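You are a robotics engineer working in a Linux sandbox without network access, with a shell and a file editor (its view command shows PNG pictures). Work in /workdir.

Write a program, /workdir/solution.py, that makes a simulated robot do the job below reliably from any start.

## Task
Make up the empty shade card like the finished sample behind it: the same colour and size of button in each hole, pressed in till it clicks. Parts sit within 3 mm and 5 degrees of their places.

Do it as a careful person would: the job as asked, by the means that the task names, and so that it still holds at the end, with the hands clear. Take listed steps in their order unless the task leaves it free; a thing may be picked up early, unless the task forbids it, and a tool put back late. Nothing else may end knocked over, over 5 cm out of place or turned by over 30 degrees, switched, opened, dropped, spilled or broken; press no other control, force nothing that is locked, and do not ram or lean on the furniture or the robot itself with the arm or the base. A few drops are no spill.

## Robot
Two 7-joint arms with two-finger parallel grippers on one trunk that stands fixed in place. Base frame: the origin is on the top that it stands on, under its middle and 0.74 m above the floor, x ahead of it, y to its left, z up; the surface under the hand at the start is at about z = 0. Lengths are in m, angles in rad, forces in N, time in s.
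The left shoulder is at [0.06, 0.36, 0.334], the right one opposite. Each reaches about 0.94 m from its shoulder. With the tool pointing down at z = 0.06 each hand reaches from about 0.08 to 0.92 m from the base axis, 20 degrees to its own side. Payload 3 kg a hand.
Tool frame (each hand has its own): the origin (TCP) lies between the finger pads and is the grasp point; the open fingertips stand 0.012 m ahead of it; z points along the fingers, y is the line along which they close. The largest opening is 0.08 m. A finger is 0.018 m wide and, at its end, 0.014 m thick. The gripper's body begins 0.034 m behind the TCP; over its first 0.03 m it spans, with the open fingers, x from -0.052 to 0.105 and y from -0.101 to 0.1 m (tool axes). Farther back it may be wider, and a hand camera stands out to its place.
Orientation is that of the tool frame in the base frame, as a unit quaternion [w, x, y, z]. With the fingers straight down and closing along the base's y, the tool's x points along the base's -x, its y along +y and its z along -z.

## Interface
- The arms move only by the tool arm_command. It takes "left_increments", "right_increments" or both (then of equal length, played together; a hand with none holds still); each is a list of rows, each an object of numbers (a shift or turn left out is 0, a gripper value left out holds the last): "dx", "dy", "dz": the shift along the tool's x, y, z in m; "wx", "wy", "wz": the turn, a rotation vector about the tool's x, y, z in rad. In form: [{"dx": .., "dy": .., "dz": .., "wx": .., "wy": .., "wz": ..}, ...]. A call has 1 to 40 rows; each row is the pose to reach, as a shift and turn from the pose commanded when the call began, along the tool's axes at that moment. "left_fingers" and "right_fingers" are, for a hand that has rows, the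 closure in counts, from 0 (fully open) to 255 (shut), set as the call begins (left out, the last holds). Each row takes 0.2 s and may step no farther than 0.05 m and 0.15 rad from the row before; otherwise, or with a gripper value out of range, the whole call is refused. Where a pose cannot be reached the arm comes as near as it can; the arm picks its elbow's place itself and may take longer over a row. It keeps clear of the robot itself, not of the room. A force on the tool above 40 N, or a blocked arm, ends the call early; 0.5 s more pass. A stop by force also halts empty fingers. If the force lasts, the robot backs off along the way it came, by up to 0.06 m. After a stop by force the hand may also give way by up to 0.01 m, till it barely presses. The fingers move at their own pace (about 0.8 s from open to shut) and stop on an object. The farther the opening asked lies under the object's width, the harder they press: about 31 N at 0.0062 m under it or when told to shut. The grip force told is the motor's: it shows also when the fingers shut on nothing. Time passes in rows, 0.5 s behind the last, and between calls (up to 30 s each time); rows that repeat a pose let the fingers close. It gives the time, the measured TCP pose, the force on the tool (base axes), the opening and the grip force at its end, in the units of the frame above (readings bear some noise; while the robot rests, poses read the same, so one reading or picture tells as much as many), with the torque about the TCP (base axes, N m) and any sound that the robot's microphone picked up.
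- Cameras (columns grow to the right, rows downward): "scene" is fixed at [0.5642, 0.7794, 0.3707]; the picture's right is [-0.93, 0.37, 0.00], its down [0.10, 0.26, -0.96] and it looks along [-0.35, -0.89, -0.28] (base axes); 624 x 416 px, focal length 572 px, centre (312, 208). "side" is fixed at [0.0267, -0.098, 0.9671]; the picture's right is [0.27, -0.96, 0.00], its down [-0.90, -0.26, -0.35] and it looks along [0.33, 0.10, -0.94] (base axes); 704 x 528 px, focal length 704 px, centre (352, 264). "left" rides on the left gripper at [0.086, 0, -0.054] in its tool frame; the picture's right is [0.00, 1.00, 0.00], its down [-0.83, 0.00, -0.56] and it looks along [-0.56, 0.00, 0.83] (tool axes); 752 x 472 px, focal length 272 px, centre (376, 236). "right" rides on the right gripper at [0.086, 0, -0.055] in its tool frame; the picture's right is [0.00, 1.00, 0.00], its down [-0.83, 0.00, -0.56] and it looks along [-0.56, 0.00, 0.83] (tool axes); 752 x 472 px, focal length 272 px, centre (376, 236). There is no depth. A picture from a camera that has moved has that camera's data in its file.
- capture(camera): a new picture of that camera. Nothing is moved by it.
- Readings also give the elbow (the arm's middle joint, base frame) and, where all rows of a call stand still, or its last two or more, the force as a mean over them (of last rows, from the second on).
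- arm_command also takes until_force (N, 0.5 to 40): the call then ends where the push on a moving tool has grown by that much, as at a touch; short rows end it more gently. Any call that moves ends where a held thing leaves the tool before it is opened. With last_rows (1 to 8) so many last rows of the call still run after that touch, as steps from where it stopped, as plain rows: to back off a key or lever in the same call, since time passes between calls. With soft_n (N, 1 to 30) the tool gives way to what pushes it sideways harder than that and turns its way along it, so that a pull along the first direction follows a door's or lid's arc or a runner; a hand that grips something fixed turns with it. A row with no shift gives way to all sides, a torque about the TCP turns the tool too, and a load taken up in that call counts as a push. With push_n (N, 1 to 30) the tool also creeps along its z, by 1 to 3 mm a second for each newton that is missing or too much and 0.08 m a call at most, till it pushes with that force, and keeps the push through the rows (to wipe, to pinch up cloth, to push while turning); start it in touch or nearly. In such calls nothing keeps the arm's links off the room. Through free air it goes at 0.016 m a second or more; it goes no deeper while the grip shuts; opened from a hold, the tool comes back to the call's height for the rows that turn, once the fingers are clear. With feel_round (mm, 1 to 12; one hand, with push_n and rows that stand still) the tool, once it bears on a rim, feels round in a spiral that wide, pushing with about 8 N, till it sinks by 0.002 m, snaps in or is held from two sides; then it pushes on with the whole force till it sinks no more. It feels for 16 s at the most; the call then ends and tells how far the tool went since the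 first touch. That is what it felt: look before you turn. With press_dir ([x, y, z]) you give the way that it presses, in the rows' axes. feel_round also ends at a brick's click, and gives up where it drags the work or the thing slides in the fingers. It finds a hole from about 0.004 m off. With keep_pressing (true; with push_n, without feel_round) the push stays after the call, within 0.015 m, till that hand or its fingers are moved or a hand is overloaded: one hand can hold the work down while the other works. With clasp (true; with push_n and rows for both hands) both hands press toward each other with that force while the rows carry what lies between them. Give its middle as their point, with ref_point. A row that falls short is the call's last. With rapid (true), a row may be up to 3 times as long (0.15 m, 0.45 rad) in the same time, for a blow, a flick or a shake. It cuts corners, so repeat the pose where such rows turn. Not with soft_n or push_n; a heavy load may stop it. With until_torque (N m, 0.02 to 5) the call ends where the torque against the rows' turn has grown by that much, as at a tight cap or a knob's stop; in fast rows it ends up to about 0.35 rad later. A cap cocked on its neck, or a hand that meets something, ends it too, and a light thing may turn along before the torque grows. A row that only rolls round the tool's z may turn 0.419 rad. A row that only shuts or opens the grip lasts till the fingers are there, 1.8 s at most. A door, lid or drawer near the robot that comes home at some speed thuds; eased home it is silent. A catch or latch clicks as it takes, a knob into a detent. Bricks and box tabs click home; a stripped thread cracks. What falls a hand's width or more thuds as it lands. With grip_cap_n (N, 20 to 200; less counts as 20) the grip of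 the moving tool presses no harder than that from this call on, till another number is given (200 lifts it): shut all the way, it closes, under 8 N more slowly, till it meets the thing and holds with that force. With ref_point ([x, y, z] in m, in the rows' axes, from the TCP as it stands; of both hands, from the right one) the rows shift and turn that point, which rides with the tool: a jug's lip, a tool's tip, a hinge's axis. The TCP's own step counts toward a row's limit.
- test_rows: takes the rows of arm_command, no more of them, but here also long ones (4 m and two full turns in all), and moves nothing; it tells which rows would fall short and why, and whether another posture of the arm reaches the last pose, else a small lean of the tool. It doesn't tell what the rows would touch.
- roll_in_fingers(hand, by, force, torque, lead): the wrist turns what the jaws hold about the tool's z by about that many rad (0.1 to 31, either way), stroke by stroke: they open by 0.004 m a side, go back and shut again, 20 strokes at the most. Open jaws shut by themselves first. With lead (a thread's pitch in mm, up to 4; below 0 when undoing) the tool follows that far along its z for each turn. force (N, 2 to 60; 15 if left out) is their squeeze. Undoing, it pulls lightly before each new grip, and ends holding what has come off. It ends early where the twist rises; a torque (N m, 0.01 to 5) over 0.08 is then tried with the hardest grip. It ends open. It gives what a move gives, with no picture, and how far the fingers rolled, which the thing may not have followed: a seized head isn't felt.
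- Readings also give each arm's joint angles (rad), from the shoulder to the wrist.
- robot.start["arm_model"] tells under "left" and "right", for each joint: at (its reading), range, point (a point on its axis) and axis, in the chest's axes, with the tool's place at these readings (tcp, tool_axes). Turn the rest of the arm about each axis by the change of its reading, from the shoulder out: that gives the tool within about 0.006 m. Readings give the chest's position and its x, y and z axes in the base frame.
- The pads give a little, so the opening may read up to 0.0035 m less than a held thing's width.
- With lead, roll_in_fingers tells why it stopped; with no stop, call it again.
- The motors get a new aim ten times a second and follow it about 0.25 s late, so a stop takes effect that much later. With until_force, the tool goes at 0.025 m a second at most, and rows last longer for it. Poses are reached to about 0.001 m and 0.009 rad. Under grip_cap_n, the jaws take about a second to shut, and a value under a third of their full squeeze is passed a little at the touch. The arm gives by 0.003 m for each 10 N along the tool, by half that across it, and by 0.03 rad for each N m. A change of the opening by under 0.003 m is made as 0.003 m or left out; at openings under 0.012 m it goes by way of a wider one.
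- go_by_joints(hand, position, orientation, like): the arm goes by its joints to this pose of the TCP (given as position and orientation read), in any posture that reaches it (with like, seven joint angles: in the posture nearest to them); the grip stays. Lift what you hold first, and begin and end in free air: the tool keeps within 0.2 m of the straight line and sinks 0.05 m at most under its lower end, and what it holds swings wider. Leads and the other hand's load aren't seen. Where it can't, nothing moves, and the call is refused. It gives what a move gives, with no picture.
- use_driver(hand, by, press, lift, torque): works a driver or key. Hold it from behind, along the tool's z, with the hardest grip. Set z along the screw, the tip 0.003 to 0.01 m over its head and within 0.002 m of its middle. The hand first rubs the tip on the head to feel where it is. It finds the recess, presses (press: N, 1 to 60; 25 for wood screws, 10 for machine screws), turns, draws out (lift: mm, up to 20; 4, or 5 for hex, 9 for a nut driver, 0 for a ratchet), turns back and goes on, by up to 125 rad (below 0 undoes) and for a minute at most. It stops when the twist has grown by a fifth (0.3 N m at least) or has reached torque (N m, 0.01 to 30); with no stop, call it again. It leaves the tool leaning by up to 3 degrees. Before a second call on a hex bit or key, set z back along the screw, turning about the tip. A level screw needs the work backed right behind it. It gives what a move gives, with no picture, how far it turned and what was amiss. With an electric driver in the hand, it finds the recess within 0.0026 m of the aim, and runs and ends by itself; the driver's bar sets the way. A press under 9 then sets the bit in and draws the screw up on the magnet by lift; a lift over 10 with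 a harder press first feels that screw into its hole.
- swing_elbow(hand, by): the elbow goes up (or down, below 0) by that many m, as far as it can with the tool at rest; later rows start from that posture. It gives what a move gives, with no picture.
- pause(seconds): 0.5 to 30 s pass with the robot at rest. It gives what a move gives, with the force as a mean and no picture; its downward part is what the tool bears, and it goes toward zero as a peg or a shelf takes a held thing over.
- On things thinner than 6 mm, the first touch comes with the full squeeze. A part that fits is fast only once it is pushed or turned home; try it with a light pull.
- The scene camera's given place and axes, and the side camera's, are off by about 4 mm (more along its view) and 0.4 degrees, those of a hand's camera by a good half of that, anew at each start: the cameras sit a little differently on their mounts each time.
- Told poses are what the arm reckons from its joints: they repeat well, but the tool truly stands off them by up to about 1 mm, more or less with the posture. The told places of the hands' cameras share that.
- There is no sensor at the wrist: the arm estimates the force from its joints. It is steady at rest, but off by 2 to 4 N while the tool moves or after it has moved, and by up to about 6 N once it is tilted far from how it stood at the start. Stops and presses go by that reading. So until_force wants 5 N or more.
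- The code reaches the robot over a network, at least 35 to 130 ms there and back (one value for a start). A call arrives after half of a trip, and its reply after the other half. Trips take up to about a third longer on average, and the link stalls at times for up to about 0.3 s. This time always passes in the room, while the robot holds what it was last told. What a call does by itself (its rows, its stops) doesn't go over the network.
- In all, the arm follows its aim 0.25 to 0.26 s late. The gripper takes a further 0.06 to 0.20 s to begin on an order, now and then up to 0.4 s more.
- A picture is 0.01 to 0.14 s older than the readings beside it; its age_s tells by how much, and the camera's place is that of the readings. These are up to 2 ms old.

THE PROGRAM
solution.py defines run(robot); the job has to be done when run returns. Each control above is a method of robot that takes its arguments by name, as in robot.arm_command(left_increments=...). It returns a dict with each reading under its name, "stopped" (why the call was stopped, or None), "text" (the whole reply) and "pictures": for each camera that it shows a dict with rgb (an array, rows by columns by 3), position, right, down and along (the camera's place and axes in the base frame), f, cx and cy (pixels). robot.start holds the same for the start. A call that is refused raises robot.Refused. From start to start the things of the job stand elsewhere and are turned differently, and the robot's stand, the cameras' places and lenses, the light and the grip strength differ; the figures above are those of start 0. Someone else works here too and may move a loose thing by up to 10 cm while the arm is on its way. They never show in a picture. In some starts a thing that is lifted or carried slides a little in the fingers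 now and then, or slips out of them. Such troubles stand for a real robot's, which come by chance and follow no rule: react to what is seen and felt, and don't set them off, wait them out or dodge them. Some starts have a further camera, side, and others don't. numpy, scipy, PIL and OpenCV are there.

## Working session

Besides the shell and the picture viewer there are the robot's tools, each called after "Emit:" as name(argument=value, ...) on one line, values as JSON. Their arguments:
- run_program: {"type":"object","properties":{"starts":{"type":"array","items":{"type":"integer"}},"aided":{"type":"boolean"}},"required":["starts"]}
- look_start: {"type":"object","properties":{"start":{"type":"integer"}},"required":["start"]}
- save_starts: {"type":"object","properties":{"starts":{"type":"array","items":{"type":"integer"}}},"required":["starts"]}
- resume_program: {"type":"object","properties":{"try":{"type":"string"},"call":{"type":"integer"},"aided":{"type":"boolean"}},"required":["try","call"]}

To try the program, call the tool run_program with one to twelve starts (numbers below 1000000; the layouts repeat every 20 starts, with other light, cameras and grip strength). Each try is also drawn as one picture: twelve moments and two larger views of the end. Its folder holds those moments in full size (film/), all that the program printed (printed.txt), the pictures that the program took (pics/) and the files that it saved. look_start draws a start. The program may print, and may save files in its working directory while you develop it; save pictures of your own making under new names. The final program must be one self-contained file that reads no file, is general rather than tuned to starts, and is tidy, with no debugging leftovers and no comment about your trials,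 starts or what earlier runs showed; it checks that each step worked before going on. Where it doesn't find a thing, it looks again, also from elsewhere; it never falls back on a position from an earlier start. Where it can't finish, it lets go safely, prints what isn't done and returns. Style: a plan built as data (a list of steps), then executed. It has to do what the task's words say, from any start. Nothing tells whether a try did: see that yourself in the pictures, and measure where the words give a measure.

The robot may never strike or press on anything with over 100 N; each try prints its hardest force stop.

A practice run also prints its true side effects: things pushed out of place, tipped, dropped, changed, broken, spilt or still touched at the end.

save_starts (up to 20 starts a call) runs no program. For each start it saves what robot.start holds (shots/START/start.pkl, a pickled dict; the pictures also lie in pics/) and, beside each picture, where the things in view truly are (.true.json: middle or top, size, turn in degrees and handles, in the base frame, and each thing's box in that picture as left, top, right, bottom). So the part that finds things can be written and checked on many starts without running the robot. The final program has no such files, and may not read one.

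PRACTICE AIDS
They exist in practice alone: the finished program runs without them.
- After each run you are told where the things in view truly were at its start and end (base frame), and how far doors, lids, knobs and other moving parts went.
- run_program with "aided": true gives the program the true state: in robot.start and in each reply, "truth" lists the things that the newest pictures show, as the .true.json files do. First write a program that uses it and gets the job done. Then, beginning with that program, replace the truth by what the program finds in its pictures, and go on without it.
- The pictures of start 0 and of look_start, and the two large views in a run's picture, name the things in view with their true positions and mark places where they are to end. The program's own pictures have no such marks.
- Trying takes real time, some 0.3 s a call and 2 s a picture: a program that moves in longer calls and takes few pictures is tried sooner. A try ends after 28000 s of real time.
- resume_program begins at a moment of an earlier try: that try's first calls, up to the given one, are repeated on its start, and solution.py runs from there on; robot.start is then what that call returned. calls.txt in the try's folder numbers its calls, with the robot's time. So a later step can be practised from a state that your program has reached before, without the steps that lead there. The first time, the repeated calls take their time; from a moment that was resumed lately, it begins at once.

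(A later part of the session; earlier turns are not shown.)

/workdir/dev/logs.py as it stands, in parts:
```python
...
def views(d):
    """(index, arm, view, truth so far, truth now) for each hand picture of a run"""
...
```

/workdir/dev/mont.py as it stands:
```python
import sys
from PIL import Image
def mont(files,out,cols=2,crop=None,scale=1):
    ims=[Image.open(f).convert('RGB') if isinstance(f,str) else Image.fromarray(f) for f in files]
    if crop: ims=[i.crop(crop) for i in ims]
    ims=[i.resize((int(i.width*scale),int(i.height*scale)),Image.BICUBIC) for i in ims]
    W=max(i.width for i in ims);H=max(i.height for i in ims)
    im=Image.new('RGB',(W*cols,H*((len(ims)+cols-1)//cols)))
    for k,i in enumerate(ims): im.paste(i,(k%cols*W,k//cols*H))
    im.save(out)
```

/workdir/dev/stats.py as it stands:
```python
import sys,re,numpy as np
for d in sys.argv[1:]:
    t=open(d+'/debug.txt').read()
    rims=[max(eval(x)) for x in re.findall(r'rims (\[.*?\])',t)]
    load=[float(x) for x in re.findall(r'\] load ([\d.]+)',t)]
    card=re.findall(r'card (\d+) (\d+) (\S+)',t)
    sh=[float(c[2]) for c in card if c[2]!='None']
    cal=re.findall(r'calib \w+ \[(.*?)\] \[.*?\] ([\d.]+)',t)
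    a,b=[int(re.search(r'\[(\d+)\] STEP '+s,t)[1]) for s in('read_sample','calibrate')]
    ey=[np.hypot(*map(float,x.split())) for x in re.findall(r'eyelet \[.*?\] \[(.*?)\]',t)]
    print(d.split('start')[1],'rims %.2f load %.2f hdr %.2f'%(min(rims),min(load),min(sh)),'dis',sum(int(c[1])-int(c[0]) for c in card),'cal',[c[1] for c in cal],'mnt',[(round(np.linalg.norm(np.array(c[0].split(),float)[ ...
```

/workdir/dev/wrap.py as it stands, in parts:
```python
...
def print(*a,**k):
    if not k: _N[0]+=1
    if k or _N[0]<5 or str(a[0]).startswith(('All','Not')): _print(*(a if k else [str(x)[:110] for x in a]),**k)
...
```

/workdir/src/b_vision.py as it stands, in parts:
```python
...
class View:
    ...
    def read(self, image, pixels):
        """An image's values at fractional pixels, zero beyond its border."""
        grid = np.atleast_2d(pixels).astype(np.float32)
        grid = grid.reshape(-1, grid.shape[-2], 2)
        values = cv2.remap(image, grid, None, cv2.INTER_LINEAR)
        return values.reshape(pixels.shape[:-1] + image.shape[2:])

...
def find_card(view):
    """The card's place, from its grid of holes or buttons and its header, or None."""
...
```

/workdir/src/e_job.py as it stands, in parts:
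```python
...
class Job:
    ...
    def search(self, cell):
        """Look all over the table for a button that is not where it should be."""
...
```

Emit:
run_program(starts=[110,111,113,114,115,116,203,205])

```text
start 110: the program ran to its end; ended at 244 s after 205 calls; force stops 0; side effects: none; picture: runs/019_start110/film.png
truly, at the start (base frame, m): empty shade card middle [0.326, -0.033, 0.007], turned 83.0 degrees; large teal button middle [0.208, 0.189, 0.014], turned 107.0 degrees; medium orange button middle [0.261, 0.206, 0.014], turned 107.0 degrees; large purple button middle [0.315, 0.223, 0.014], turned 107.0 degrees; small purple button middle [0.368, 0.239, 0.014], turned 107.0 degrees; medium pink button middle [0.225, 0.134, 0.014], turned 107.0 degrees; large pink button middle [0.332, 0.167, 0.014], turned 107.0 degrees; medium purple button middle [0.385, 0.184, 0.014], turned 107.0 degrees; medium teal button middle [0.207, -0.218, 0.014], turned 88.0 degrees; small pink button middle [0.375, -0.223, 0.014], turned 88.0 degrees; small teal button middle [0.205, -0.276, 0.014], turned 88.0 degrees; large orange button middle [0.261, -0.277, 0.014], turned 88.0 degrees; small orange button middle [0.317, -0.279, 0.014], turned 88.0 degrees; finished sample card middle [0.56, -0.117, 0.091], turned -83.0 degrees; orange button pot middle [0.455, -0.39, 0.021], turned -90.0 degrees; teal button pot middle [0.37, -0.39, 0.021], turned -90.0 degrees
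truly, at the end (base frame, m): empty shade card middle [0.327, -0.033, 0.007], turned 83.0 degrees; large teal button middle [0.389, -0.058, 0.016], turned -28.0 degrees; medium orange button middle [0.353, 0.043, 0.016], turned 83.0 degrees; large purple button middle [0.394, -0.011, 0.016], turned 104.0 degrees; small purple button middle [0.301, 0.001, 0.016], turned 72.0 degrees; medium pink button middle [0.336, -0.1, 0.016], turned 93.0 degrees; large pink button middle [0.383, -0.106, 0.016], turned 122.0 degrees; medium purple button middle [0.348, -0.005, 0.016], turned 83.0 degrees; medium teal button middle [0.342, -0.053, 0.016], turned -175.0 degrees; small pink button middle [0.29, -0.095, 0.016], turned 60.0 degrees; small teal button middle [0.295, -0.047, 0.016], turned -178.0 degrees; large orange button middle [0.4, 0.037, 0.016], turned 160.0 degrees; small orange button middle [0.307, 0.048, 0.016], turned 104.0 degrees
All twelve buttons clicked home.

start 111: the program ran to its end; ended at 227 s after 204 calls; force stops 0; side effects: none; picture: runs/019_start111/film.png
truly, at the start (base frame, m): empty shade card middle [0.286, -0.042, 0.007], turned -101.0 degrees; large teal button middle [0.309, 0.205, 0.014], turned 98.0 degrees; medium orange button middle [0.365, 0.212, 0.014], turned 98.0 degrees; large purple button middle [0.42, 0.22, 0.014], turned 98.0 degrees; small purple button middle [0.476, 0.227, 0.014], turned 98.0 degrees; medium pink button middle [0.317, 0.147, 0.014], turned 98.0 degrees; large pink button middle [0.428, 0.162, 0.014], turned 98.0 degrees; medium purple button middle [0.484, 0.17, 0.014], turned 98.0 degrees; medium teal button middle [0.223, -0.208, 0.014], turned 89.0 degrees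; small pink button middle [0.391, -0.209, 0.014], turned 89.0 degrees; small teal button middle [0.222, -0.266, 0.014], turned 89.0 degrees; large orange button middle [0.278, -0.266, 0.014], turned 89.0 degrees; small orange button middle [0.334, -0.267, 0.014], turned 89.0 degrees; finished sample card middle [0.571, -0.104, 0.091], turned -82.0 degrees; button block middle [0.397, 0.187, 0.006], turned -82.0 degrees; medium black button middle [0.373, 0.155, 0.014], turned 98.0 degrees
truly, at the end (base frame, m): empty shade card middle [0.287, -0.041, 0.007], turned -101.0 degrees; large teal button middle [0.228, -0.011, 0.016], turned 72.0 degrees; medium orange button middle [0.255, -0.114, 0.016], turned 64.0 degrees; large purple button middle [0.218, -0.058, 0.016], turned 59.0 degrees; small purple button middle [0.31, -0.077, 0.016], turned 55.0 degrees; medium pink button middle [0.283, 0.027, 0.016], turned 81.0 degrees; large pink button middle [0.237, 0.036, 0.016], turned 65.0 degrees; medium purple button middle [0.264, -0.067, 0.016], turned 58.0 degrees; medium teal button middle [0.274, -0.02, 0.016], turned 172.0 degrees; small pink button middle [0.329, 0.018, 0.016], turned 71.0 degrees; small teal button middle [0.32, -0.03, 0.016], turned -175.0 degrees; large orange button middle [0.209, -0.105, 0.016], turned 88.0 degrees; small orange button middle [0.301, -0.124, 0.016], turned 92.0 degrees
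All twelve buttons clicked home.

start 113: the program ran to its end; ended at 230 s after 206 calls; force stops 0; side effects: none; picture: runs/019_start113/film.png
truly, at the start (base frame, m): empty shade card middle [0.306, -0.041, 0.007], turned -78.0 degrees; large teal button middle [0.145, 0.195, 0.014], turned 100.0 degrees; medium orange button middle [0.201, 0.205, 0.014], turned 100.0 degrees; large purple button middle [0.256, 0.215, 0.014], turned 100.0 degrees; small purple button middle [0.311, 0.225, 0.014], turned 100.0 degrees; medium pink button middle [0.156, 0.138, 0.014], turned 100.0 degrees; large pink button middle [0.266, 0.158, 0.014], turned 100.0 degrees; medium purple button middle [0.321, 0.168, 0.014], turned 100.0 degrees; medium teal button middle [0.229, -0.215, 0.014], turned 91.0 degrees; small pink button middle [0.397, -0.211, 0.014], turned 91.0 degrees; small teal button middle [0.23, -0.273, 0.014], turned 91.0 degrees; large orange button middle [0.286, -0.272, 0.014], turned 91.0 degrees; small orange button middle [0.342, -0.27, 0.014], turned 91.0 degrees; finished sample card middle [0.552, 0.024, 0.091], turned -92.0 degrees; orange button pot middle [0.455, -0.39, 0.021], turned -90.0 degrees; leaflet middle [0.629, -0.58, 0.133], turned -90.0 degrees
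truly, at the end (base frame, m): empty shade card middle [0.307, -0.04, 0.007], turned -78.0 degrees; large teal button middle [0.24, -0.036, 0.016], turned 46.0 degrees; medium orange button middle [0.306, -0.12, 0.016], turned 52.0 degrees; large purple button middle [0.25, -0.083, 0.016], turned 85.0 degrees; small purple button middle [0.342, -0.063, 0.016], turned 71.0 degrees; medium pink button middle [0.276, 0.021, 0.016], turned 63.0 degrees; large pink button middle [0.23, 0.011, 0.016], turned 80.0 degrees; medium purple button middle [0.296, -0.073, 0.016], turned 75.0 degrees; medium teal button middle [0.286, -0.026, 0.016], turned 131.0 degrees; small pink button middle [0.322, 0.031, 0.016], turned 99.0 degrees; small teal button middle [0.332, -0.016, 0.016], turned -179.0 degrees; large orange button middle [0.26, -0.13, 0.016], turned 94.0 degrees; small orange button middle [0.352, -0.11, 0.016], turned 107.0 degrees
All twelve buttons clicked home.

start 114: the program ran to its end; ended at 792 s after 738 calls; force stops 0; side effects: none; picture: runs/019_start114/film.png
truly, at the start (base frame, m): empty shade card middle [0.266, -0.036, 0.007], turned -83.0 degrees; large teal button middle [0.119, 0.187, 0.014], turned 106.0 degrees; medium orange button middle [0.173, 0.203, 0.014], turned 106.0 degrees; large purple button middle [0.227, 0.218, 0.014], turned 106.0 degrees; small purple button middle [0.28, 0.234, 0.014], turned 106.0 degrees; medium pink button middle [0.136, 0.131, 0.014], turned 106.0 degrees; large pink button middle [0.243, 0.163, 0.014], turned 106.0 degrees; medium purple button middle [0.297, 0.179, 0.014], turned 106.0 degrees; medium teal button middle [0.282, -0.242, 0.014], turned 82.0 degrees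; small pink button middle [0.448, -0.265, 0.014], turned 82.0 degrees; small teal button middle [0.274, -0.299, 0.014], turned 82.0 degrees; large orange button middle [0.329, -0.307, 0.014], turned 82.0 degrees; small orange button middle [0.385, -0.315, 0.014], turned 82.0 degrees; finished sample card middle [0.529, -0.046, 0.091], turned -100.0 degrees; small black button middle [0.393, -0.257, 0.014], turned 82.0 degrees; orange button pot middle [0.405, -0.39, 0.021], turned -90.0 degrees
truly, at the end (base frame, m): empty shade card middle [0.166, -0.025, 0.007], turned -85.0 degrees; large teal button middle [0.118, 0.196, 0.014], turned 102.0 degrees; medium orange button middle [0.157, -0.104, 0.016], turned 130.0 degrees; large purple button middle [0.227, 0.22, 0.014], turned 102.0 degrees; small purple button middle [0.199, -0.052, 0.016], turned 68.0 degrees; medium pink button middle [0.144, 0.04, 0.016], turned -145.0 degrees; large pink button middle [0.239, 0.164, 0.014], turned 103.0 degrees; medium purple button middle [0.152, -0.056, 0.016], turned -54.0 degrees; medium teal button middle [0.148, -0.008, 0.016], turned -28.0 degrees; small pink button middle [0.191, 0.044, 0.016], turned 97.0 degrees; small teal button middle [0.195, -0.004, 0.016], turned 150.0 degrees; large orange button middle [0.11, -0.108, 0.016], turned -46.0 degrees; small orange button middle [0.203, -0.1, 0.016], turned 82.0 degrees
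calibrate: the card's eyelets are not where they were expected
fill: the spare button is no longer where it was
fill: the spare button is no longer where it was
fill: the spare button is no longer where it was
Not pressed in: the large pink button, the large teal button, the large purple button, the large orange button

start 115: the program ran to its end; ended at 248 s after 213 calls; force stops 0; side effects: none; picture: runs/019_start115/film.png
truly, at the start (base frame, m): empty shade card middle [0.294, -0.06, 0.007], turned -93.0 degrees; large teal button middle [0.257, 0.162, 0.014], turned 97.0 degrees; medium orange button middle [0.312, 0.168, 0.014], turned 97.0 degrees; large purple button middle [0.368, 0.174, 0.014], turned 97.0 degrees; small purple button middle [0.424, 0.181, 0.014], turned 97.0 degrees; medium pink button middle [0.263, 0.104, 0.014], turned 97.0 degrees; large pink button middle [0.375, 0.117, 0.014], turned 97.0 degrees; medium purple button middle [0.43, 0.123, 0.014], turned 97.0 degrees; medium teal button middle [0.218, -0.23, 0.014], turned 95.0 degrees; small pink button middle [0.386, -0.216, 0.014], turned 95.0 degrees; small teal button middle [0.223, -0.288, 0.014], turned 95.0 degrees; large orange button middle [0.279, -0.283, 0.014], turned 95.0 degrees; small orange button middle [0.335, -0.279, 0.014], turned 95.0 degrees; finished sample card middle [0.558, -0.128, 0.091], turned -95.0 degrees; button block middle [0.343, 0.142, 0.006], turned -83.0 degrees; small black button middle [0.33, -0.221, 0.014], turned 95.0 degrees
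truly, at the end (base frame, m): empty shade card middle [0.295, -0.06, 0.007], turned -93.0 degrees; large teal button middle [0.232, -0.04, 0.016], turned 84.0 degrees; medium orange button middle [0.275, -0.138, 0.016], turned 75.0 degrees; large purple button middle [0.23, -0.087, 0.016], turned 66.0 degrees; small purple button middle [0.324, -0.092, 0.016], turned 63.0 degrees; medium pink button middle [0.281, 0.006, 0.016], turned 90.0 degrees; large pink button middle [0.234, 0.008, 0.016], turned 71.0 degrees; medium purple button middle [0.277, -0.09, 0.016], turned 73.0 degrees; medium teal button middle [0.279, -0.042, 0.016], turned -174.0 degrees; small pink button middle [0.328, 0.004, 0.016], turned 68.0 degrees; small teal button middle [0.326, -0.044, 0.016], turned -169.0 degrees; large orange button middle [0.228, -0.135, 0.016], turned 104.0 degrees; small orange button middle [0.322, -0.14, 0.016], turned 100.0 degrees
All twelve buttons clicked home.

start 116: the program ran to its end; ended at 256 s after 225 calls; force stops 0; side effects: none; picture: runs/019_start116/film.png
truly, at the start (base frame, m): empty shade card middle [0.323, -0.063, 0.007], turned -3.0 degrees; large teal button middle [0.157, 0.153, 0.014], turned 119.0 degrees; medium orange button middle [0.206, 0.18, 0.014], turned 119.0 degrees; large purple button middle [0.255, 0.208, 0.014], turned 119.0 degrees; small purple button middle [0.304, 0.235, 0.014], turned 119.0 degrees; medium pink button middle [0.186, 0.102, 0.014], turned 119.0 degrees; large pink button middle [0.283, 0.157, 0.014], turned 119.0 degrees; medium purple button middle [0.332, 0.184, 0.014], turned 119.0 degrees; medium teal button middle [0.277, -0.259, 0.014], turned 98.0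 degrees; small pink button middle [0.443, -0.235, 0.014], turned 98.0 degrees; small teal button middle [0.285, -0.317, 0.014], turned 98.0 degrees; large orange button middle [0.341, -0.308, 0.014], turned 98.0 degrees; small orange button middle [0.396, -0.3, 0.014], turned 98.0 degrees; finished sample card middle [0.568, 0.008, 0.091], turned -98.0 degrees; orange button pot middle [0.455, -0.39, 0.021], turned -90.0 degrees; leaflet middle [0.629, -0.58, 0.133], turned -90.0 degrees
truly, at the end (base frame, m): empty shade card middle [0.323, -0.064, 0.007], turned -3.0 degrees; large teal button middle [0.301, -0.127, 0.016], turned 84.0 degrees; medium orange button middle [0.4, -0.086, 0.016], turned 75.0 degrees; large purple button middle [0.349, -0.13, 0.016], turned 87.0 degrees; small purple button middle [0.354, -0.036, 0.016], turned 93.0 degrees; medium pink button middle [0.256, -0.078, 0.016], turned 75.0 degrees; large pink button middle [0.253, -0.125, 0.016], turned 94.0 degrees; medium purple button middle [0.352, -0.083, 0.016], turned 103.0 degrees; medium teal button middle [0.304, -0.08, 0.016], turned 107.0 degrees; small pink button middle [0.259, -0.031, 0.016], turned 88.0 degrees; small teal button middle [0.306, -0.033, 0.016], turned 120.0 degrees; large orange button middle [0.397, -0.133, 0.016], turned 153.0 degrees; small orange button middle [0.402, -0.039, 0.016], turned 147.0 degrees
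All twelve buttons clicked home.

start 203: the program ran to its end; ended at 254 s after 223 calls; force stops 1, the hardest at 40 N; side effects: none; picture: runs/019_start203/film.png
truly, at the start (base frame, m): empty shade card middle [0.315, -0.052, 0.007], turned 98.0 degrees; large teal button middle [0.214, 0.2, 0.014], turned 82.0 degrees; medium orange button middle [0.269, 0.192, 0.014], turned 82.0 degrees; large purple button middle [0.325, 0.184, 0.014], turned 82.0 degrees; small purple button middle [0.38, 0.176, 0.014], turned 82.0 degrees; medium pink button middle [0.206, 0.142, 0.014], turned 82.0 degrees; large pink button middle [0.317, 0.127, 0.014], turned 82.0 degrees; medium purple button middle [0.372, 0.119, 0.014], turned 82.0 degrees; medium teal button middle [0.346, -0.236, 0.014], turned 85.0 degrees; small pink button middle [0.513, -0.252, 0.014], turned 85.0 degrees; small teal button middle [0.341, -0.294, 0.014], turned 85.0 degrees; large orange button middle [0.396, -0.299, 0.014], turned 85.0 degrees; small orange button middle [0.452, -0.304, 0.014], turned 85.0 degrees; finished sample card middle [0.571, -0.051, 0.091], turned -90.0 degrees; leaflet middle [0.629, -0.58, 0.133], turned -90.0 degrees; orange button pot middle [0.455, -0.39, 0.021], turned -90.0 degrees
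truly, at the end (base frame, m): empty shade card middle [0.314, -0.052, 0.007], turned 98.0 degrees; large teal button middle [0.38, -0.061, 0.016], turned 33.0 degrees; medium orange button middle [0.32, 0.028, 0.016], turned 68.0 degrees; large purple button middle [0.373, -0.013, 0.016], turned 74.0 degrees; small purple button middle [0.28, -0.027, 0.016], turned 51.0 degrees; medium pink button middle [0.34, -0.115, 0.016], turned 50.0 degrees; large pink button middle [0.387, -0.108, 0.016], turned 95.0 degrees; medium purple button middle [0.327, -0.02, 0.016], turned 74.0 degrees; medium teal button middle [0.334, -0.067, 0.016], turned 92.0 degrees; small pink button middle [0.294, -0.122, 0.016], turned 82.0 degrees; small teal button middle [0.287, -0.074, 0.016], turned 89.0 degrees; large orange button middle [0.367, 0.034, 0.016], turned 109.0 degrees; small orange button middle [0.274, 0.021, 0.016], turned 120.0 degrees
All twelve buttons clicked home.

start 205: the program ran to its end; ended at 244 s after 210 calls; force stops 0; side effects: none; picture: runs/019_start205/film.png
truly, at the start (base frame, m): empty shade card middle [0.263, -0.071, 0.007], turned -90.0 degrees; large teal button middle [0.143, 0.151, 0.014], turned 101.0 degrees; medium orange button middle [0.198, 0.162, 0.014], turned 101.0 degrees; large purple button middle [0.253, 0.173, 0.014], turned 101.0 degrees; small purple button middle [0.308, 0.183, 0.014], turned 101.0 degrees; medium pink button middle [0.154, 0.094, 0.014], turned 101.0 degrees; large pink button middle [0.264, 0.116, 0.014], turned 101.0 degrees; medium purple button middle [0.319, 0.126, 0.014], turned 101.0 degrees; medium teal button middle [0.267, -0.245, 0.014], turned 96.0 degrees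; small pink button middle [0.434, -0.226, 0.014], turned 96.0 degrees; small teal button middle [0.273, -0.303, 0.014], turned 96.0 degrees; large orange button middle [0.329, -0.296, 0.014], turned 96.0 degrees; small orange button middle [0.384, -0.29, 0.014], turned 96.0 degrees; finished sample card middle [0.529, -0.057, 0.091], turned -97.0 degrees; small black button middle [0.378, -0.232, 0.014], turned 96.0 degrees; orange button pot middle [0.405, -0.39, 0.021], turned -90.0 degrees
truly, at the end (base frame, m): empty shade card middle [0.262, -0.07, 0.007], turned -90.0 degrees; large teal button middle [0.198, -0.053, 0.016], turned 137.0 degrees; medium orange button middle [0.245, -0.148, 0.016], turned 81.0 degrees; large purple button middle [0.198, -0.101, 0.016], turned 85.0 degrees; small purple button middle [0.292, -0.1, 0.016], turned 74.0 degrees; medium pink button middle [0.245, -0.004, 0.016], turned -174.0 degrees; large pink button middle [0.198, -0.005, 0.016], turned 107.0 degrees; medium purple button middle [0.245, -0.1, 0.016], turned 79.0 degrees; medium teal button middle [0.245, -0.052, 0.016], turned 94.0 degrees; small pink button middle [0.292, -0.004, 0.016], turned 125.0 degrees; small teal button middle [0.292, -0.052, 0.016], turned 159.0 degrees; large orange button middle [0.198, -0.149, 0.016], turned 93.0 degrees; small orange button middle [0.292, -0.148, 0.016], turned 95.0 degrees
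All twelve buttons clicked home.
```

```bash
cd /workdir && python3 dev/stats.py runs/019*; grep -B2 "spare" runs/019_start114/debug.txt | grep -v STEP | grep -v '^--' | head -14 | cut -c1-120; grep -E "STEP (inspect|fill \(11)" -A2 runs/019_start114/debug.txt | cut -c1-100 | head -20;  cat > dev/d7.py <<'E'
exec(open('/workdir/dev/logs.py').read())
run=sys.argv[1]; t=open(run+'/debug.txt').read()
want=[int(x)-1 for x,y in re.findall(r'\[(\d+)\] rims (\[.*?\])',t) if max(eval(y))<.2][:2]+[int(re.search(r'\[(\d+)\] STEP inspect',t)[1])+k for k in range(8)]
ims=[]
for i,a,v,T,now in views(run):
    if i in want: ims.append(v.picture['rgb']); print(i,find_card(v))
mont(ims[:4],'/tmp/o.png',2,scale=.9)
E
python3 dev/d7.py runs/019_start114
```

```text
110 rims 0.34 load 0.35 hdr 0.57 dis 0 cal ['0.19', '0.14'] mnt [(2, 3), (3, 4)] smp 2 seen 12 ey 1.0 press 12 top 0 trb 0 40N 0
111 rims 0.42 load 0.30 hdr 0.64 dis 0 cal ['0.24', '0.08'] mnt [(1, 5), (3, 2)] smp 3 seen 12 ey 1.1 press 13 top 0 trb 0 40N 0
113 rims 0.32 load 0.31 hdr 0.59 dis 0 cal ['0.11', '0.08'] mnt [(5, 3), (1, 3)] smp 2 seen 12 ey 0.7 press 12 top 0 trb 0 40N 0
114 rims 0.05 load 0.30 hdr 0.64 dis 0 cal ['0.09', '0.17'] mnt [(4, 1), (3, 3)] smp 2 seen 33 ey 2.4 press 9 top 0 trb 37 40N 0
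115 rims 0.40 load 0.34 hdr 0.69 dis 0 cal ['0.1', '0.12'] mnt [(3, 3), (3, 1)] smp 2 seen 14 ey 0.7 press 12 top 1 trb 0 40N 0
116 rims 0.40 load 0.36 hdr 0.68 dis 0 cal ['0.06', '0.12'] mnt [(5, 2), (3, 3)] smp 2 seen 13 ey 1.7 press 13 top 0 trb 0 40N 0
203 rims 0.33 load 0.30 hdr 0.61 dis 0 cal ['0.15', '0.09'] mnt [(8, 4), (2, 4)] smp 2 seen 13 ey 0.9 press 12 top 1 trb 0 40N 1
205 rims 0.33 load 0.34 hdr 0.60 dis 0 cal ['0.2', '0.23'] mnt [(4, 1), (5, 4)] smp 2 seen 12 ey 1.3 press 14 top 0 trb 0 40N 0
[184] rims [0.26, 0.41, 0.36] 28.0
[184] seen right [0.19 0.15 0.02 1.32 0.  ] spare 0.023 [ 1.7 -0.4  0. ]
[199] rims [0.26, 0.42, 0.38] 28.0
[199] seen right [0.21 0.15 0.03 1.29 0.  ] spare 0.023 [ 2.1 -0.9 -0. ]
[214] rims [0.05, 0.06, 0.06] 28.0
[220] TROUBLE the spare button is no longer where it was
[223] rims [0.05, 0.05, 0.06] 28.0
[235] TROUBLE the spare button is no longer where it was
[238] rims [0.05, 0.05, 0.05] 28.0
[244] TROUBLE the spare button is no longer where it was
[247] rims [0.05, 0.05, 0.06] 28.0
[253] TROUBLE the spare button is no longer where it was
[256] rims [0.05, 0.05, 0.06] 28.0
[268] TROUBLE the spare button is no longer where it was
[57] STEP fill (11,)
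[60] rims [0.54] 28.5
[60] seen left [ 0.33 -0.31  0.02 -1.34  0.  ] orange 0.028 [-0.2 -0.  -0. ]
--
[447] STEP inspect ()
[454] STEP fill (8,)
[457] rims [0.26, 0.45, 0.38] 28.0
--
[717] STEP inspect ()
[736] STEP clear_hands ()
213 None
222 None
450 None
453 [ 0.1665409  -0.02339636 -1.4811368 ]
```

View /tmp/o.png

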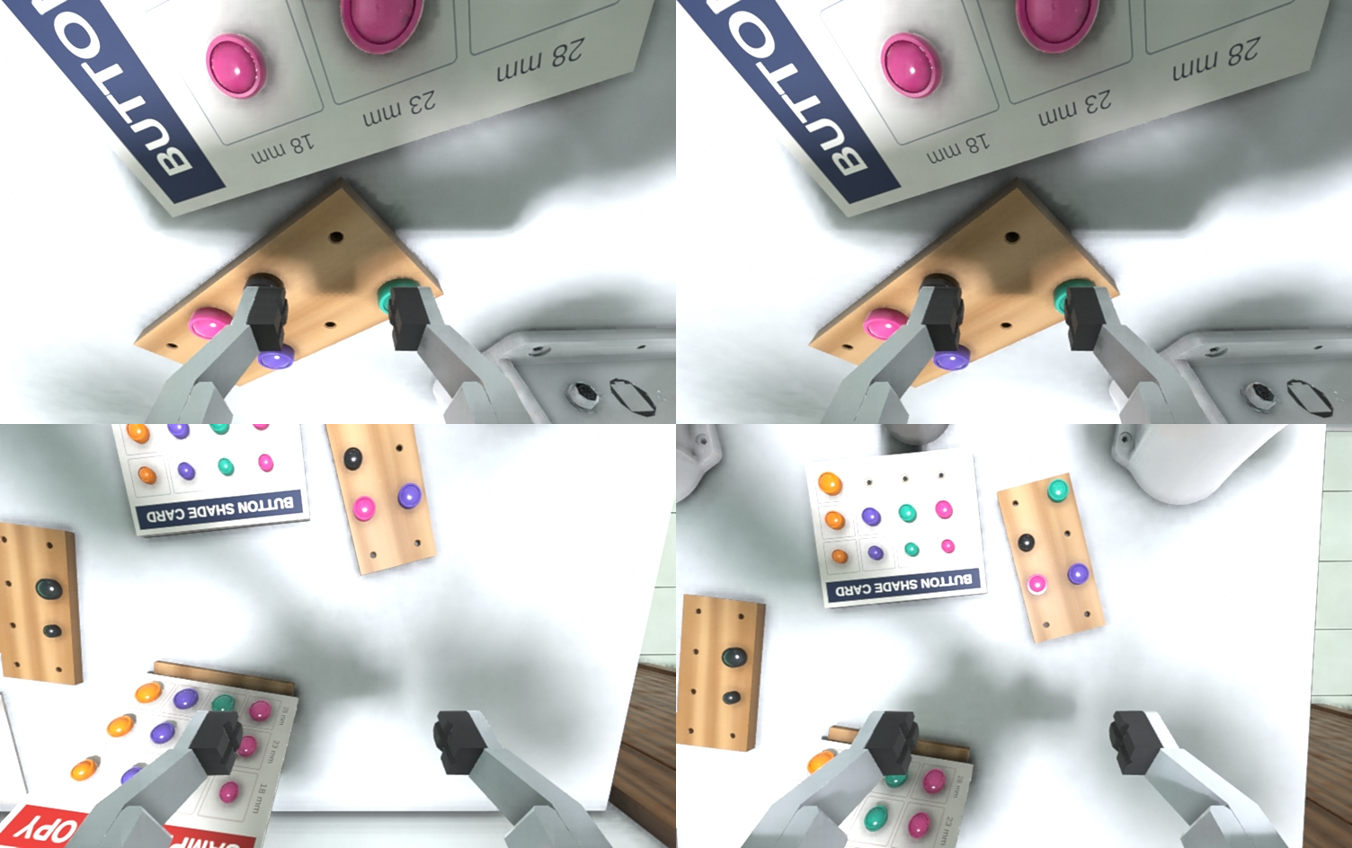

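```bash
cd /workdir && ls && wc -l src/*.py && cat src/a_head.py && cat src/d_bench.py
```

```text
__pycache__
bak
dev
pics
runs
shots
solution.py
src
start0
  165 src/a_head.py
  486 src/b_vision.py
  155 src/c_arm.py
  245 src/d_bench.py
  494 src/e_job.py
   53 src/f_plan.py
 1598 total
"""Make up the empty shade card like the finished sample.

The hand cameras are calibrated on the card's eyelets and the sample is read.
For each hole the matching button is then taken from its block, lined up with
the eyelet in one picture, and pressed in until the snap is heard.

A thing on the table has a place (x, y, yaw). A hand has a pose (x, y, z, yaw,
lean): at yaw = lean = 0 it points down with its camera on the robot's side,
and a positive lean tips it about its closing axis so that the camera rises.
"""
import re
from collections import Counter
from contextlib import suppress
from dataclasses import dataclass, field, replace
from functools import cached_property, lru_cache
from itertools import islice, permutations, product

import cv2
import numpy as np
from scipy.optimize import least_squares
from scipy.spatial.transform import Rotation

# The buttons. A button's origin is the middle of its head's underside.
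SIZES = {"small": 0.018, "medium": 0.023, "large": 0.028}
HEAD, DOME, CHAMFER, DOME_SHARE = 0.008, 0.010, 0.0009, 0.79
SHANK, SHANK_RADIUS = 0.007, 0.0028
PROUD = 0.001  # how high a button stands in its hole until it snaps
# Hue and its spread in degrees, and the least saturation.
COLOURS = {"pink": (333, 19, 0.30), "teal": (168, 26, 0.33),
           "purple": (262, 24, 0.20), "orange": (27, 12, 0.64)}

# The cards, with the header along +y. Cells count row by row from the header.
CARD_HALF, CARD_TOP = np.array([0.110, 0.095]), 0.014
PITCH = np.array([0.048, 0.047])
CELLS = np.array([(-0.066, 0.0305) + PITCH * (column, -row)
                  for row in range(3) for column in range(4)])
HEADER = np.array(list(product(np.linspace(-0.095, 0.095, 14), np.linspace(0.065, 0.086, 5))))
EYELET_RADIUS, BORE_RADIUS, COUNTERSINK = 0.0063, 0.0028, 0.00127
SAMPLE_LEAN, SAMPLE_MIDDLE, SAMPLE_TOP = np.radians(60), 0.101, 0.184
SAMPLE_FRONT, SAMPLE_BACK = -0.065, 0.088

# The wooden blocks that the buttons stand in.
BLOCK_HALF, BLOCK_TOP = np.array([0.105, 0.050]), 0.012
BLOCK_SWAY = 0.075  # the radius at which a sliding block's friction acts
SOCKETS = np.array(list(product((-0.084, -0.028, 0.028, 0.084), (-0.029, 0.029))))

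# The robot.
FULL_OPENING, FINGERTIP, FINGER_THICKNESS, PAD_GIVE = 0.08, 0.012, 0.014, 0.0015
SHOULDERS = {"left": np.array([0.06, 0.36]), "right": np.array([0.06, -0.36])}
UP = np.array([0.0, 0.0, 1.0])


class Trouble(Exception):
    """A step did not work; the message tells what was seen or felt."""


class OutOfReach(Trouble):
    """There is no clear way for a hand to a place."""


# ---------------------------------------------------------------- geometry

def wrap(angle):
    return (angle + np.pi) % (2 * np.pi) - np.pi


def length(vectors):
    return np.linalg.norm(vectors, axis=-1)


def bearing(vector):
    return np.arctan2(vector[1], vector[0])


def heading(angle):
    return np.stack([np.cos(angle), np.sin(angle)], axis=-1)


def circle(count):
    return heading(np.arange(count) * 2 * np.pi / count)


def turn(axes, *angles):
    return Rotation.from_euler(axes, angles if len(angles) > 1 else angles[0]).as_matrix()


def cheapest_first(options):
    """Options that begin with their cost, sorted, without the impossible ones."""
    return sorted((option for option in options if option[0] < np.inf), key=lambda option: option[0])


def lifted(xy, z):
    xy = np.asarray(xy, float)
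    return np.concatenate([xy, np.broadcast_to(z, xy.shape[:-1])[..., None]], axis=-1)


def to_base(place, xy):
    c, s = heading(place[2])
    return np.asarray(xy) @ np.array([[c, s], [-s, c]]) + place[:2]


def to_local(place, xy):
    c, s = heading(place[2])
    return (np.asarray(xy)[..., :2] - place[:2]) @ np.array([[c, -s], [s, c]])


def outside(place, half, xy):
    """How far points lie outside a rectangle (negative inside)."""
    return (np.abs(to_local(place, xy)) - half).max(axis=-1)


def lattice(*ranges):
    return np.stack(np.meshgrid(*ranges, indexing="ij"), axis=-1)


def box_points(low, high, step):
    sides = [np.linspace(a, b, int(np.ceil(abs(b - a) / step)) + 1) for a, b in zip(low, high)]
    return lattice(*sides).reshape(-1, len(sides))


def fit_place(local, seen):
    """The place that best carries local points onto seen ones."""
    a, b = local - local.mean(0), seen - seen.mean(0)
    yaw = np.arctan2((a[:, 0] * b[:, 1] - a[:, 1] * b[:, 0]).sum(), (a * b).sum())
    return np.r_[seen.mean(0) - to_base(np.r_[0, 0, yaw], local.mean(0)), yaw]


def tool_axes(pose):
    return turn("ZY", pose[3], pose[4] + np.pi)


def finger_boxes(opening):
    """Pads, necks and roots of both fingers, as corner pairs in tool axes."""
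    inner = opening / 2
    parts = [(0.009, 0.0, FINGER_THICKNESS, FINGERTIP, -0.008),
             (0.010, 0.008, 0.027, -0.008, -0.026),
             (0.011, 0.011, 0.028, -0.026, -0.045)]
    return [((-half, side * (inner + near), front), (half, side * (inner + far), back))
            for half, near, far, front, back in parts for side in (1, -1)]


@lru_cache
def hand_points(opening):
    """Points that fill the fingers, the gripper's body and its camera."""
    body = [((-0.032, -0.103, -0.034), (0.032, 0.103, -0.11)),
            ((-0.052, -0.025, -0.034), (0.105, 0.025, -0.08)),
            ((-0.055, -0.055, -0.11), (0.055, 0.055, -0.22))]
    return np.vstack([box_points(*box, 0.005) for box in finger_boxes(opening)]
                     + [box_points(*box, 0.016) for box in body])


def button_points(diameter, shank=False):
    """Points whose convex hull is a button, in its own axes."""
    radius = diameter / 2
    rings = [(radius - CHAMFER, 0.0), (radius, CHAMFER), (radius, HEAD - CHAMFER),
             (radius - CHAMFER, HEAD), (0.3 * radius, DOME - 0.0003)]
    if shank:
        rings += [(SHANK_RADIUS, CHAMFER - SHANK), (SHANK_RADIUS - CHAMFER, -SHANK)]
    return np.vstack([lifted(circle(64) * r, z) for r, z in rings])


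def nearest_size(diameter):
    return min(SIZES, key=lambda name: abs(SIZES[name] - diameter))


# ------------------------------------------------------------ the workplace

CRUISE, ABOVE_ALL = 0.06, 0.23
GRIP_HEIGHT = FINGERTIP + 0.001  # of the TCP over a button's origin
HUB = np.array([0.33, 0.0])
NEAREST, FARTHEST = 0.272, 0.77  # a hand's working range from its own shoulder
PILLARS = [(SHOULDERS["left"], 0.094), (SHOULDERS["right"], 0.094), (np.array([0.0, 0.005]), 0.08)]
TALL_GAP, LOW_GAP = 0.012, 0.001
WIDEST_SWING = 2.3  # of the hand's yaw from the line to its shoulder
LEANS = np.arange(-0.3, 0.7, 0.15)
PLAY, TIGHT_PLAY = 0.014, 0.008  # how much wider than a button the fingers open


def hand_at(pose, opening):
    return pose[:3] + hand_points(opening) @ tool_axes(pose).T


def toward_hub(pose, z):
    """A pose moved toward the open middle of the table, and up to z."""
    way = HUB - pose[:2]
    return at_least(pose + np.r_[way * min(1, 0.12 / (length(way) + 1e-6)), 0, 0, 0], z)


def dragged(block, pin, shift):
    """Where a block trails to when the button at pin is drawn along by shift."""
    place, local, step = block.copy(), to_local(block, pin), shift / 6
    for count in range(1, 7):
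        lever = to_base(place, local) - place[:2]
        place[2] += (lever[0] * step[1] - lever[1] * step[0]) / (lever @ lever + BLOCK_SWAY ** 2)
        place[:2] += pin + count * step - to_base(place, local)
    return place


class Bench:
    """What is known of the things on the table, and the room that they leave."""

    def __init__(self):
        self.card = self.sample = None
        self.blocks = []
        self.stock = []
        self.wanted = {}
        self.filled = set()
        self.bare = np.zeros(TABLE.shape[:2], bool)

    def hole(self, cell):
        return lifted(to_base(self.card, CELLS[cell]), CARD_TOP)

    def open_cells(self):
        return [cell for cell in self.wanted if cell not in self.filled]

    def slabs(self):
        blocks = [(place, BLOCK_HALF, BLOCK_TOP) for place in self.blocks]
        return blocks + ([] if self.card is None else [(self.card, CARD_HALF, CARD_TOP)])

    def block_nearest(self, spot):
        return min(self.blocks, key=lambda place: outside(place, BLOCK_HALF, spot), default=None)

    def buttons(self):
        """The loose buttons and those in the card."""
        return self.stock + [Button(colour, SIZES[size], self.hole(cell), measured=True)
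                             for cell, (size, colour) in self.wanted.items() if cell in self.filled]

    def note(self, view):
        """Take in a view of the table; tells whether it showed the card."""
        self.note_blocks(view)
        self.bare |= bare_table(view)
        card = find_card(view)
        if card is not None:
            self.card = card
        return card is not None

    def note_stray(self, button):
        """Add a button found astray, trued to the way that it rests: propped, on its shank or its face."""
        ground, middle = self.ground(button.middle[None])[0], button.middle
        propped = np.arctan2(SHANK, SIZES[button.size] / 2 - 0.002)
        if abs(button.tilt - propped) < 0.17:
            button.axis = turn("ZY", bearing(button.axis), propped)[:, 2]
            button.origin = middle - button.axis * HEAD / 2
        elif button.tilt < 0.37:
            z = min((SHANK, ground + SHANK, ground + PROUD / 2), key=lambda z: abs(z - button.origin[2]))
            button.origin, button.axis = lifted(middle[:2], z), UP
        elif button.tilt > 2.4:
            z = min((DOME, ground + DOME), key=lambda z: abs(z - button.origin[2]))
            button.origin, button.axis = lifted(middle[:2], z), -UP
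        self.stock = [b for b in self.stock if length(b.middle - middle) > 0.015] + [button]

    def note_blocks(self, view):
        """Bring the blocks that a view shows, and the buttons in them, up to date."""
        buttons = standing_buttons(view, BLOCK_TOP)
        for block in find_blocks(view):
            if not view.shows(lifted(to_base(block, SOCKETS * 1.2), BLOCK_TOP)).all():
                continue
            before = [b for b in self.blocks if length(b[:2] - block[:2]) < 0.16]
            self.stock = [button for button in self.stock
                          if all(outside(b, BLOCK_HALF, button.origin) > 0 for b in [block, *before])]
            self.blocks = [b for b in self.blocks if length(b[:2] - block[:2]) >= 0.16] + [block]
            for socket in to_base(block, SOCKETS):
                here = [b for b in buttons if length(b.origin[:2] - socket) < 0.009]
                if here:
                    self.stock.append(here[0])
                elif not socket_is_empty(view, socket):
                    self.stock.append(Button("spare", SIZES["large"], lifted(socket, BLOCK_TOP)))

    def note_drag(self, spare, shift):
        """Move a block and its buttons along with the spare that it was drawn by."""
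        block = self.block_nearest(spare.origin)
        place = dragged(block, spare.origin[:2], shift)
        for button in self.stock:
            if outside(block, BLOCK_HALF, button.origin) < 0:
                button.origin = lifted(to_base(place, to_local(block, button.origin)), button.origin[2])
        block[:] = place

    def button_for(self, cell):
        """The button in stock that is likeliest to be the one for a cell, or None."""
        size, colour = self.wanted[cell]
        matches = [b for b in self.stock if b.colour == colour and (b.size == size or not b.measured)]
        return min(matches, key=lambda b: abs(b.diameter - SIZES[size]), default=None)

    def lacking(self):
        """The colours of which fewer buttons are in stock than the open holes need."""
        needed = [self.wanted[cell][1] for cell in self.open_cells()]
        return Counter(needed) - Counter(button.colour for button in self.stock)

    def ground(self, points):
        """The height of the table, block or card under or right beside each point."""
        return np.max([top * (outside(place, half, points) < 0.002) for place, half, top in self.slabs()], axis=0)

    def tall_gap(self, points):
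        """The gaps between points and the sample or the robot's pillars."""
        gaps = [length(points[:, :2] - centre) - radius for centre, radius in PILLARS]
        if self.sample is None:
            gaps.append(points[:, 2] - SAMPLE_TOP)
        else:
            across, depth = to_local(self.sample, points).T
            middle, axes = sample_face(self.sample)
            gaps.append(np.max([np.abs(across) - CARD_HALF[0], depth - SAMPLE_BACK,
                                SAMPLE_FRONT - depth, points[:, 2] - SAMPLE_TOP,
                                (points - middle) @ axes[:, 2] - DOME - 0.004], axis=0))
        return np.min(gaps, axis=0)

    def button_gap(self, points, apart_from):
        """The least gap between points and the buttons other than the one at a spot."""
        points = points[points[:, 2] < 0.045]
        gaps = [np.maximum(length(points[:, :2] - button.origin[:2]) - SIZES[button.size] / 2,
                           points[:, 2] - button.origin[2] - DOME)
                for button in self.buttons() if length(button.origin[:2] - apart_from[:2]) > 0.008]
        return np.min(gaps, initial=1.0)

    def cluttered(self, xy):
        """Which spots may hold things of unknown height."""
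        index = np.clip(np.round((xy - TABLE[0, 0]) / TABLE_STEP).astype(int), 0, np.array(self.bare.shape) - 1)
        known = self.bare[index[..., 0], index[..., 1]]
        for place, half, _ in self.slabs():
            known |= outside(place, half, xy) < 0.02
        return ~known

    def overhang(self, pose):
        """The share of the hand that is above things of unknown height."""
        return self.cluttered(hand_at(pose, FULL_OPENING)[:, :2]).mean()

    def awkwardness(self, arm, pose, opening, origin):
        """A cost for a pose of the hand at the button at origin; infinite without room."""
        radial = origin[:2] - arm.shoulder
        swing = abs(pose[3] - bearing(radial))
        if swing > WIDEST_SWING or not NEAREST < length(radial) < FARTHEST:
            return np.inf
        points = hand_at(pose, opening)
        tall, low = self.tall_gap(points).min(), self.button_gap(points, origin)
        over_clutter = points[self.cluttered(points[:, :2]), 2]
        if (tall < TALL_GAP or low < LOW_GAP or (points[:, 2] - self.ground(points)).min() < -0.002
                or (over_clutter < 0.045).sum() > 3):
            return np.inf
        return (0.5 * swing + 3 * abs(length(radial) - 0.42) + 40 * max(0, 0.04 - tall)
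                + 150 * max(0, 0.007 - low) + 20 * len(over_clutter) / len(points))

    def poses_for(self, arm, origin, offset, lean, opening):
        """(cost, pose) for the ways to bring a spot of the hand, at offset, to origin."""
        yaws = bearing(origin[:2] - arm.shoulder) + arm.side * np.arange(-2.1, 1.3, 0.15)
        poses = [pose_at(origin, offset, yaw, lean) for yaw in yaws]
        return cheapest_first((self.awkwardness(arm, pose, opening, origin), pose) for pose in poses)

    def toppled_grips(self, arm, button):
        """(cost, pose, upright lean, skew) for the ways to grip a tilted button across its head."""
        radial, found = bearing(button.origin[:2] - arm.shoulder), []
        opening = SIZES[button.size] + TIGHT_PLAY
        for side, skew, lean in product((0, np.pi), (0, 0.25, -0.25, 0.6, -0.6, 1.0, -1.0), LEANS):
            yaw = radial + wrap(bearing(button.axis) + side + skew - radial)
            pose = pose_at(button.middle, UP * (FINGERTIP - 0.0027), yaw, lean)
            cost = self.awkwardness(arm, pose, opening, button.origin)
            if cost < np.inf:
                points = hand_at(pose, opening)
                pose = raised(pose, max(0, 0.001 - (points[:, 2] - self.ground(points)).min()))
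                upright = lean - np.arctan2(button.axis[:2] @ heading(yaw), button.axis[2])
                found.append((cost + 6 * abs(skew) + 2 * abs(upright), pose, upright, skew))
        return cheapest_first(found)

    def open_spots(self, arm):
        """Spots of bare table within an arm's reach; first those where the hand can lean any way."""
        def room_in(free):
            distances = cv2.distanceTransform(np.pad(free, 1).astype(np.uint8), cv2.DIST_L2, 3)
            return distances[1:-1:30, 1:-1:30].ravel() * TABLE_STEP

        spots = TABLE[::30, ::30].reshape(-1, 2)
        room = room_in(self.bare & (self.ground(TABLE) == 0))
        headroom, reach = self.tall_gap(lifted(spots, 0.05)), np.abs(length(spots - arm.shoulder) - 0.5)
        costs = 0.1 * (length(spots - HUB) + reach) - 2 * np.minimum(room, 0.05) - np.minimum(headroom, 0.2)
        usable = (room > 0.018) & (headroom > 0.1) & (reach < 0.24) & (room_in(~self.cluttered(TABLE)) > 0.13)
        return spots[usable][costs[usable].argsort()]

    def drags(self, button, cell):
        """(cost, spare, shift) for the ways to draw a button's block to where a hand has room."""
        block = self.block_nearest(button.origin)
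        spares = [b for b in self.stock if b.colour == "spare"
                  and outside(block, BLOCK_HALF, [b.origin, button.origin]).max() < 0]
        shoulders = [s for s in SHOULDERS.values() if length(self.hole(cell)[:2] - s) > NEAREST]
        footprint = box_points(-BLOCK_HALF, BLOCK_HALF, 0.02)
        found = []
        for spare, way, distance in product(spares, circle(24), np.arange(0.02, 0.11, 0.01)):
            place = dragged(block, spare.origin[:2], way * distance)
            spot = to_base(place, to_local(block, button.origin))
            covered = to_base(place, footprint)
            if (self.tall_gap(lifted([spot], 0.08))[0] > 0.085
                    and any(NEAREST + 0.01 < length(spot - s) < FARTHEST for s in shoulders)
                    and self.tall_gap(lifted(covered, 0.0)).min() > 0.005):
                overlap = max(0, 0.008 - outside(self.card, CARD_HALF, covered).min())
                cost = distance + 4 * overlap + 2 * self.cluttered(covered).mean()
                found.append((cost, spare, way * distance))
        return cheapest_first(found)

    def routes(self, arm, goal, opening):
        """Lists of waypoints to a goal that keep the hand clear, the shortest first."""
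        def gap(pose):
            return self.tall_gap(hand_at(pose, opening)).min()

        start = arm.pose
        leave = [raised(start, 0.012), at_least(start, CRUISE)] if start[2] < CRUISE - 0.012 else []
        arrive = [at_least(goal, CRUISE), goal] if goal[2] < CRUISE - 0.005 else [goal]
        needed = min(TALL_GAP, gap(start)) - 0.002
        detours = [[toward_hub(start, z), toward_hub(goal, z)] for z in (CRUISE, 0.15, ABOVE_ALL)]
        for middle in ([], *detours, [at_least(start, ABOVE_ALL), at_least(goal, ABOVE_ALL)]):
            route = leave + middle + arrive
            if all(gap(pose) > needed for pose in between(start, route, 0.015, 0.12)):
                yield route
```

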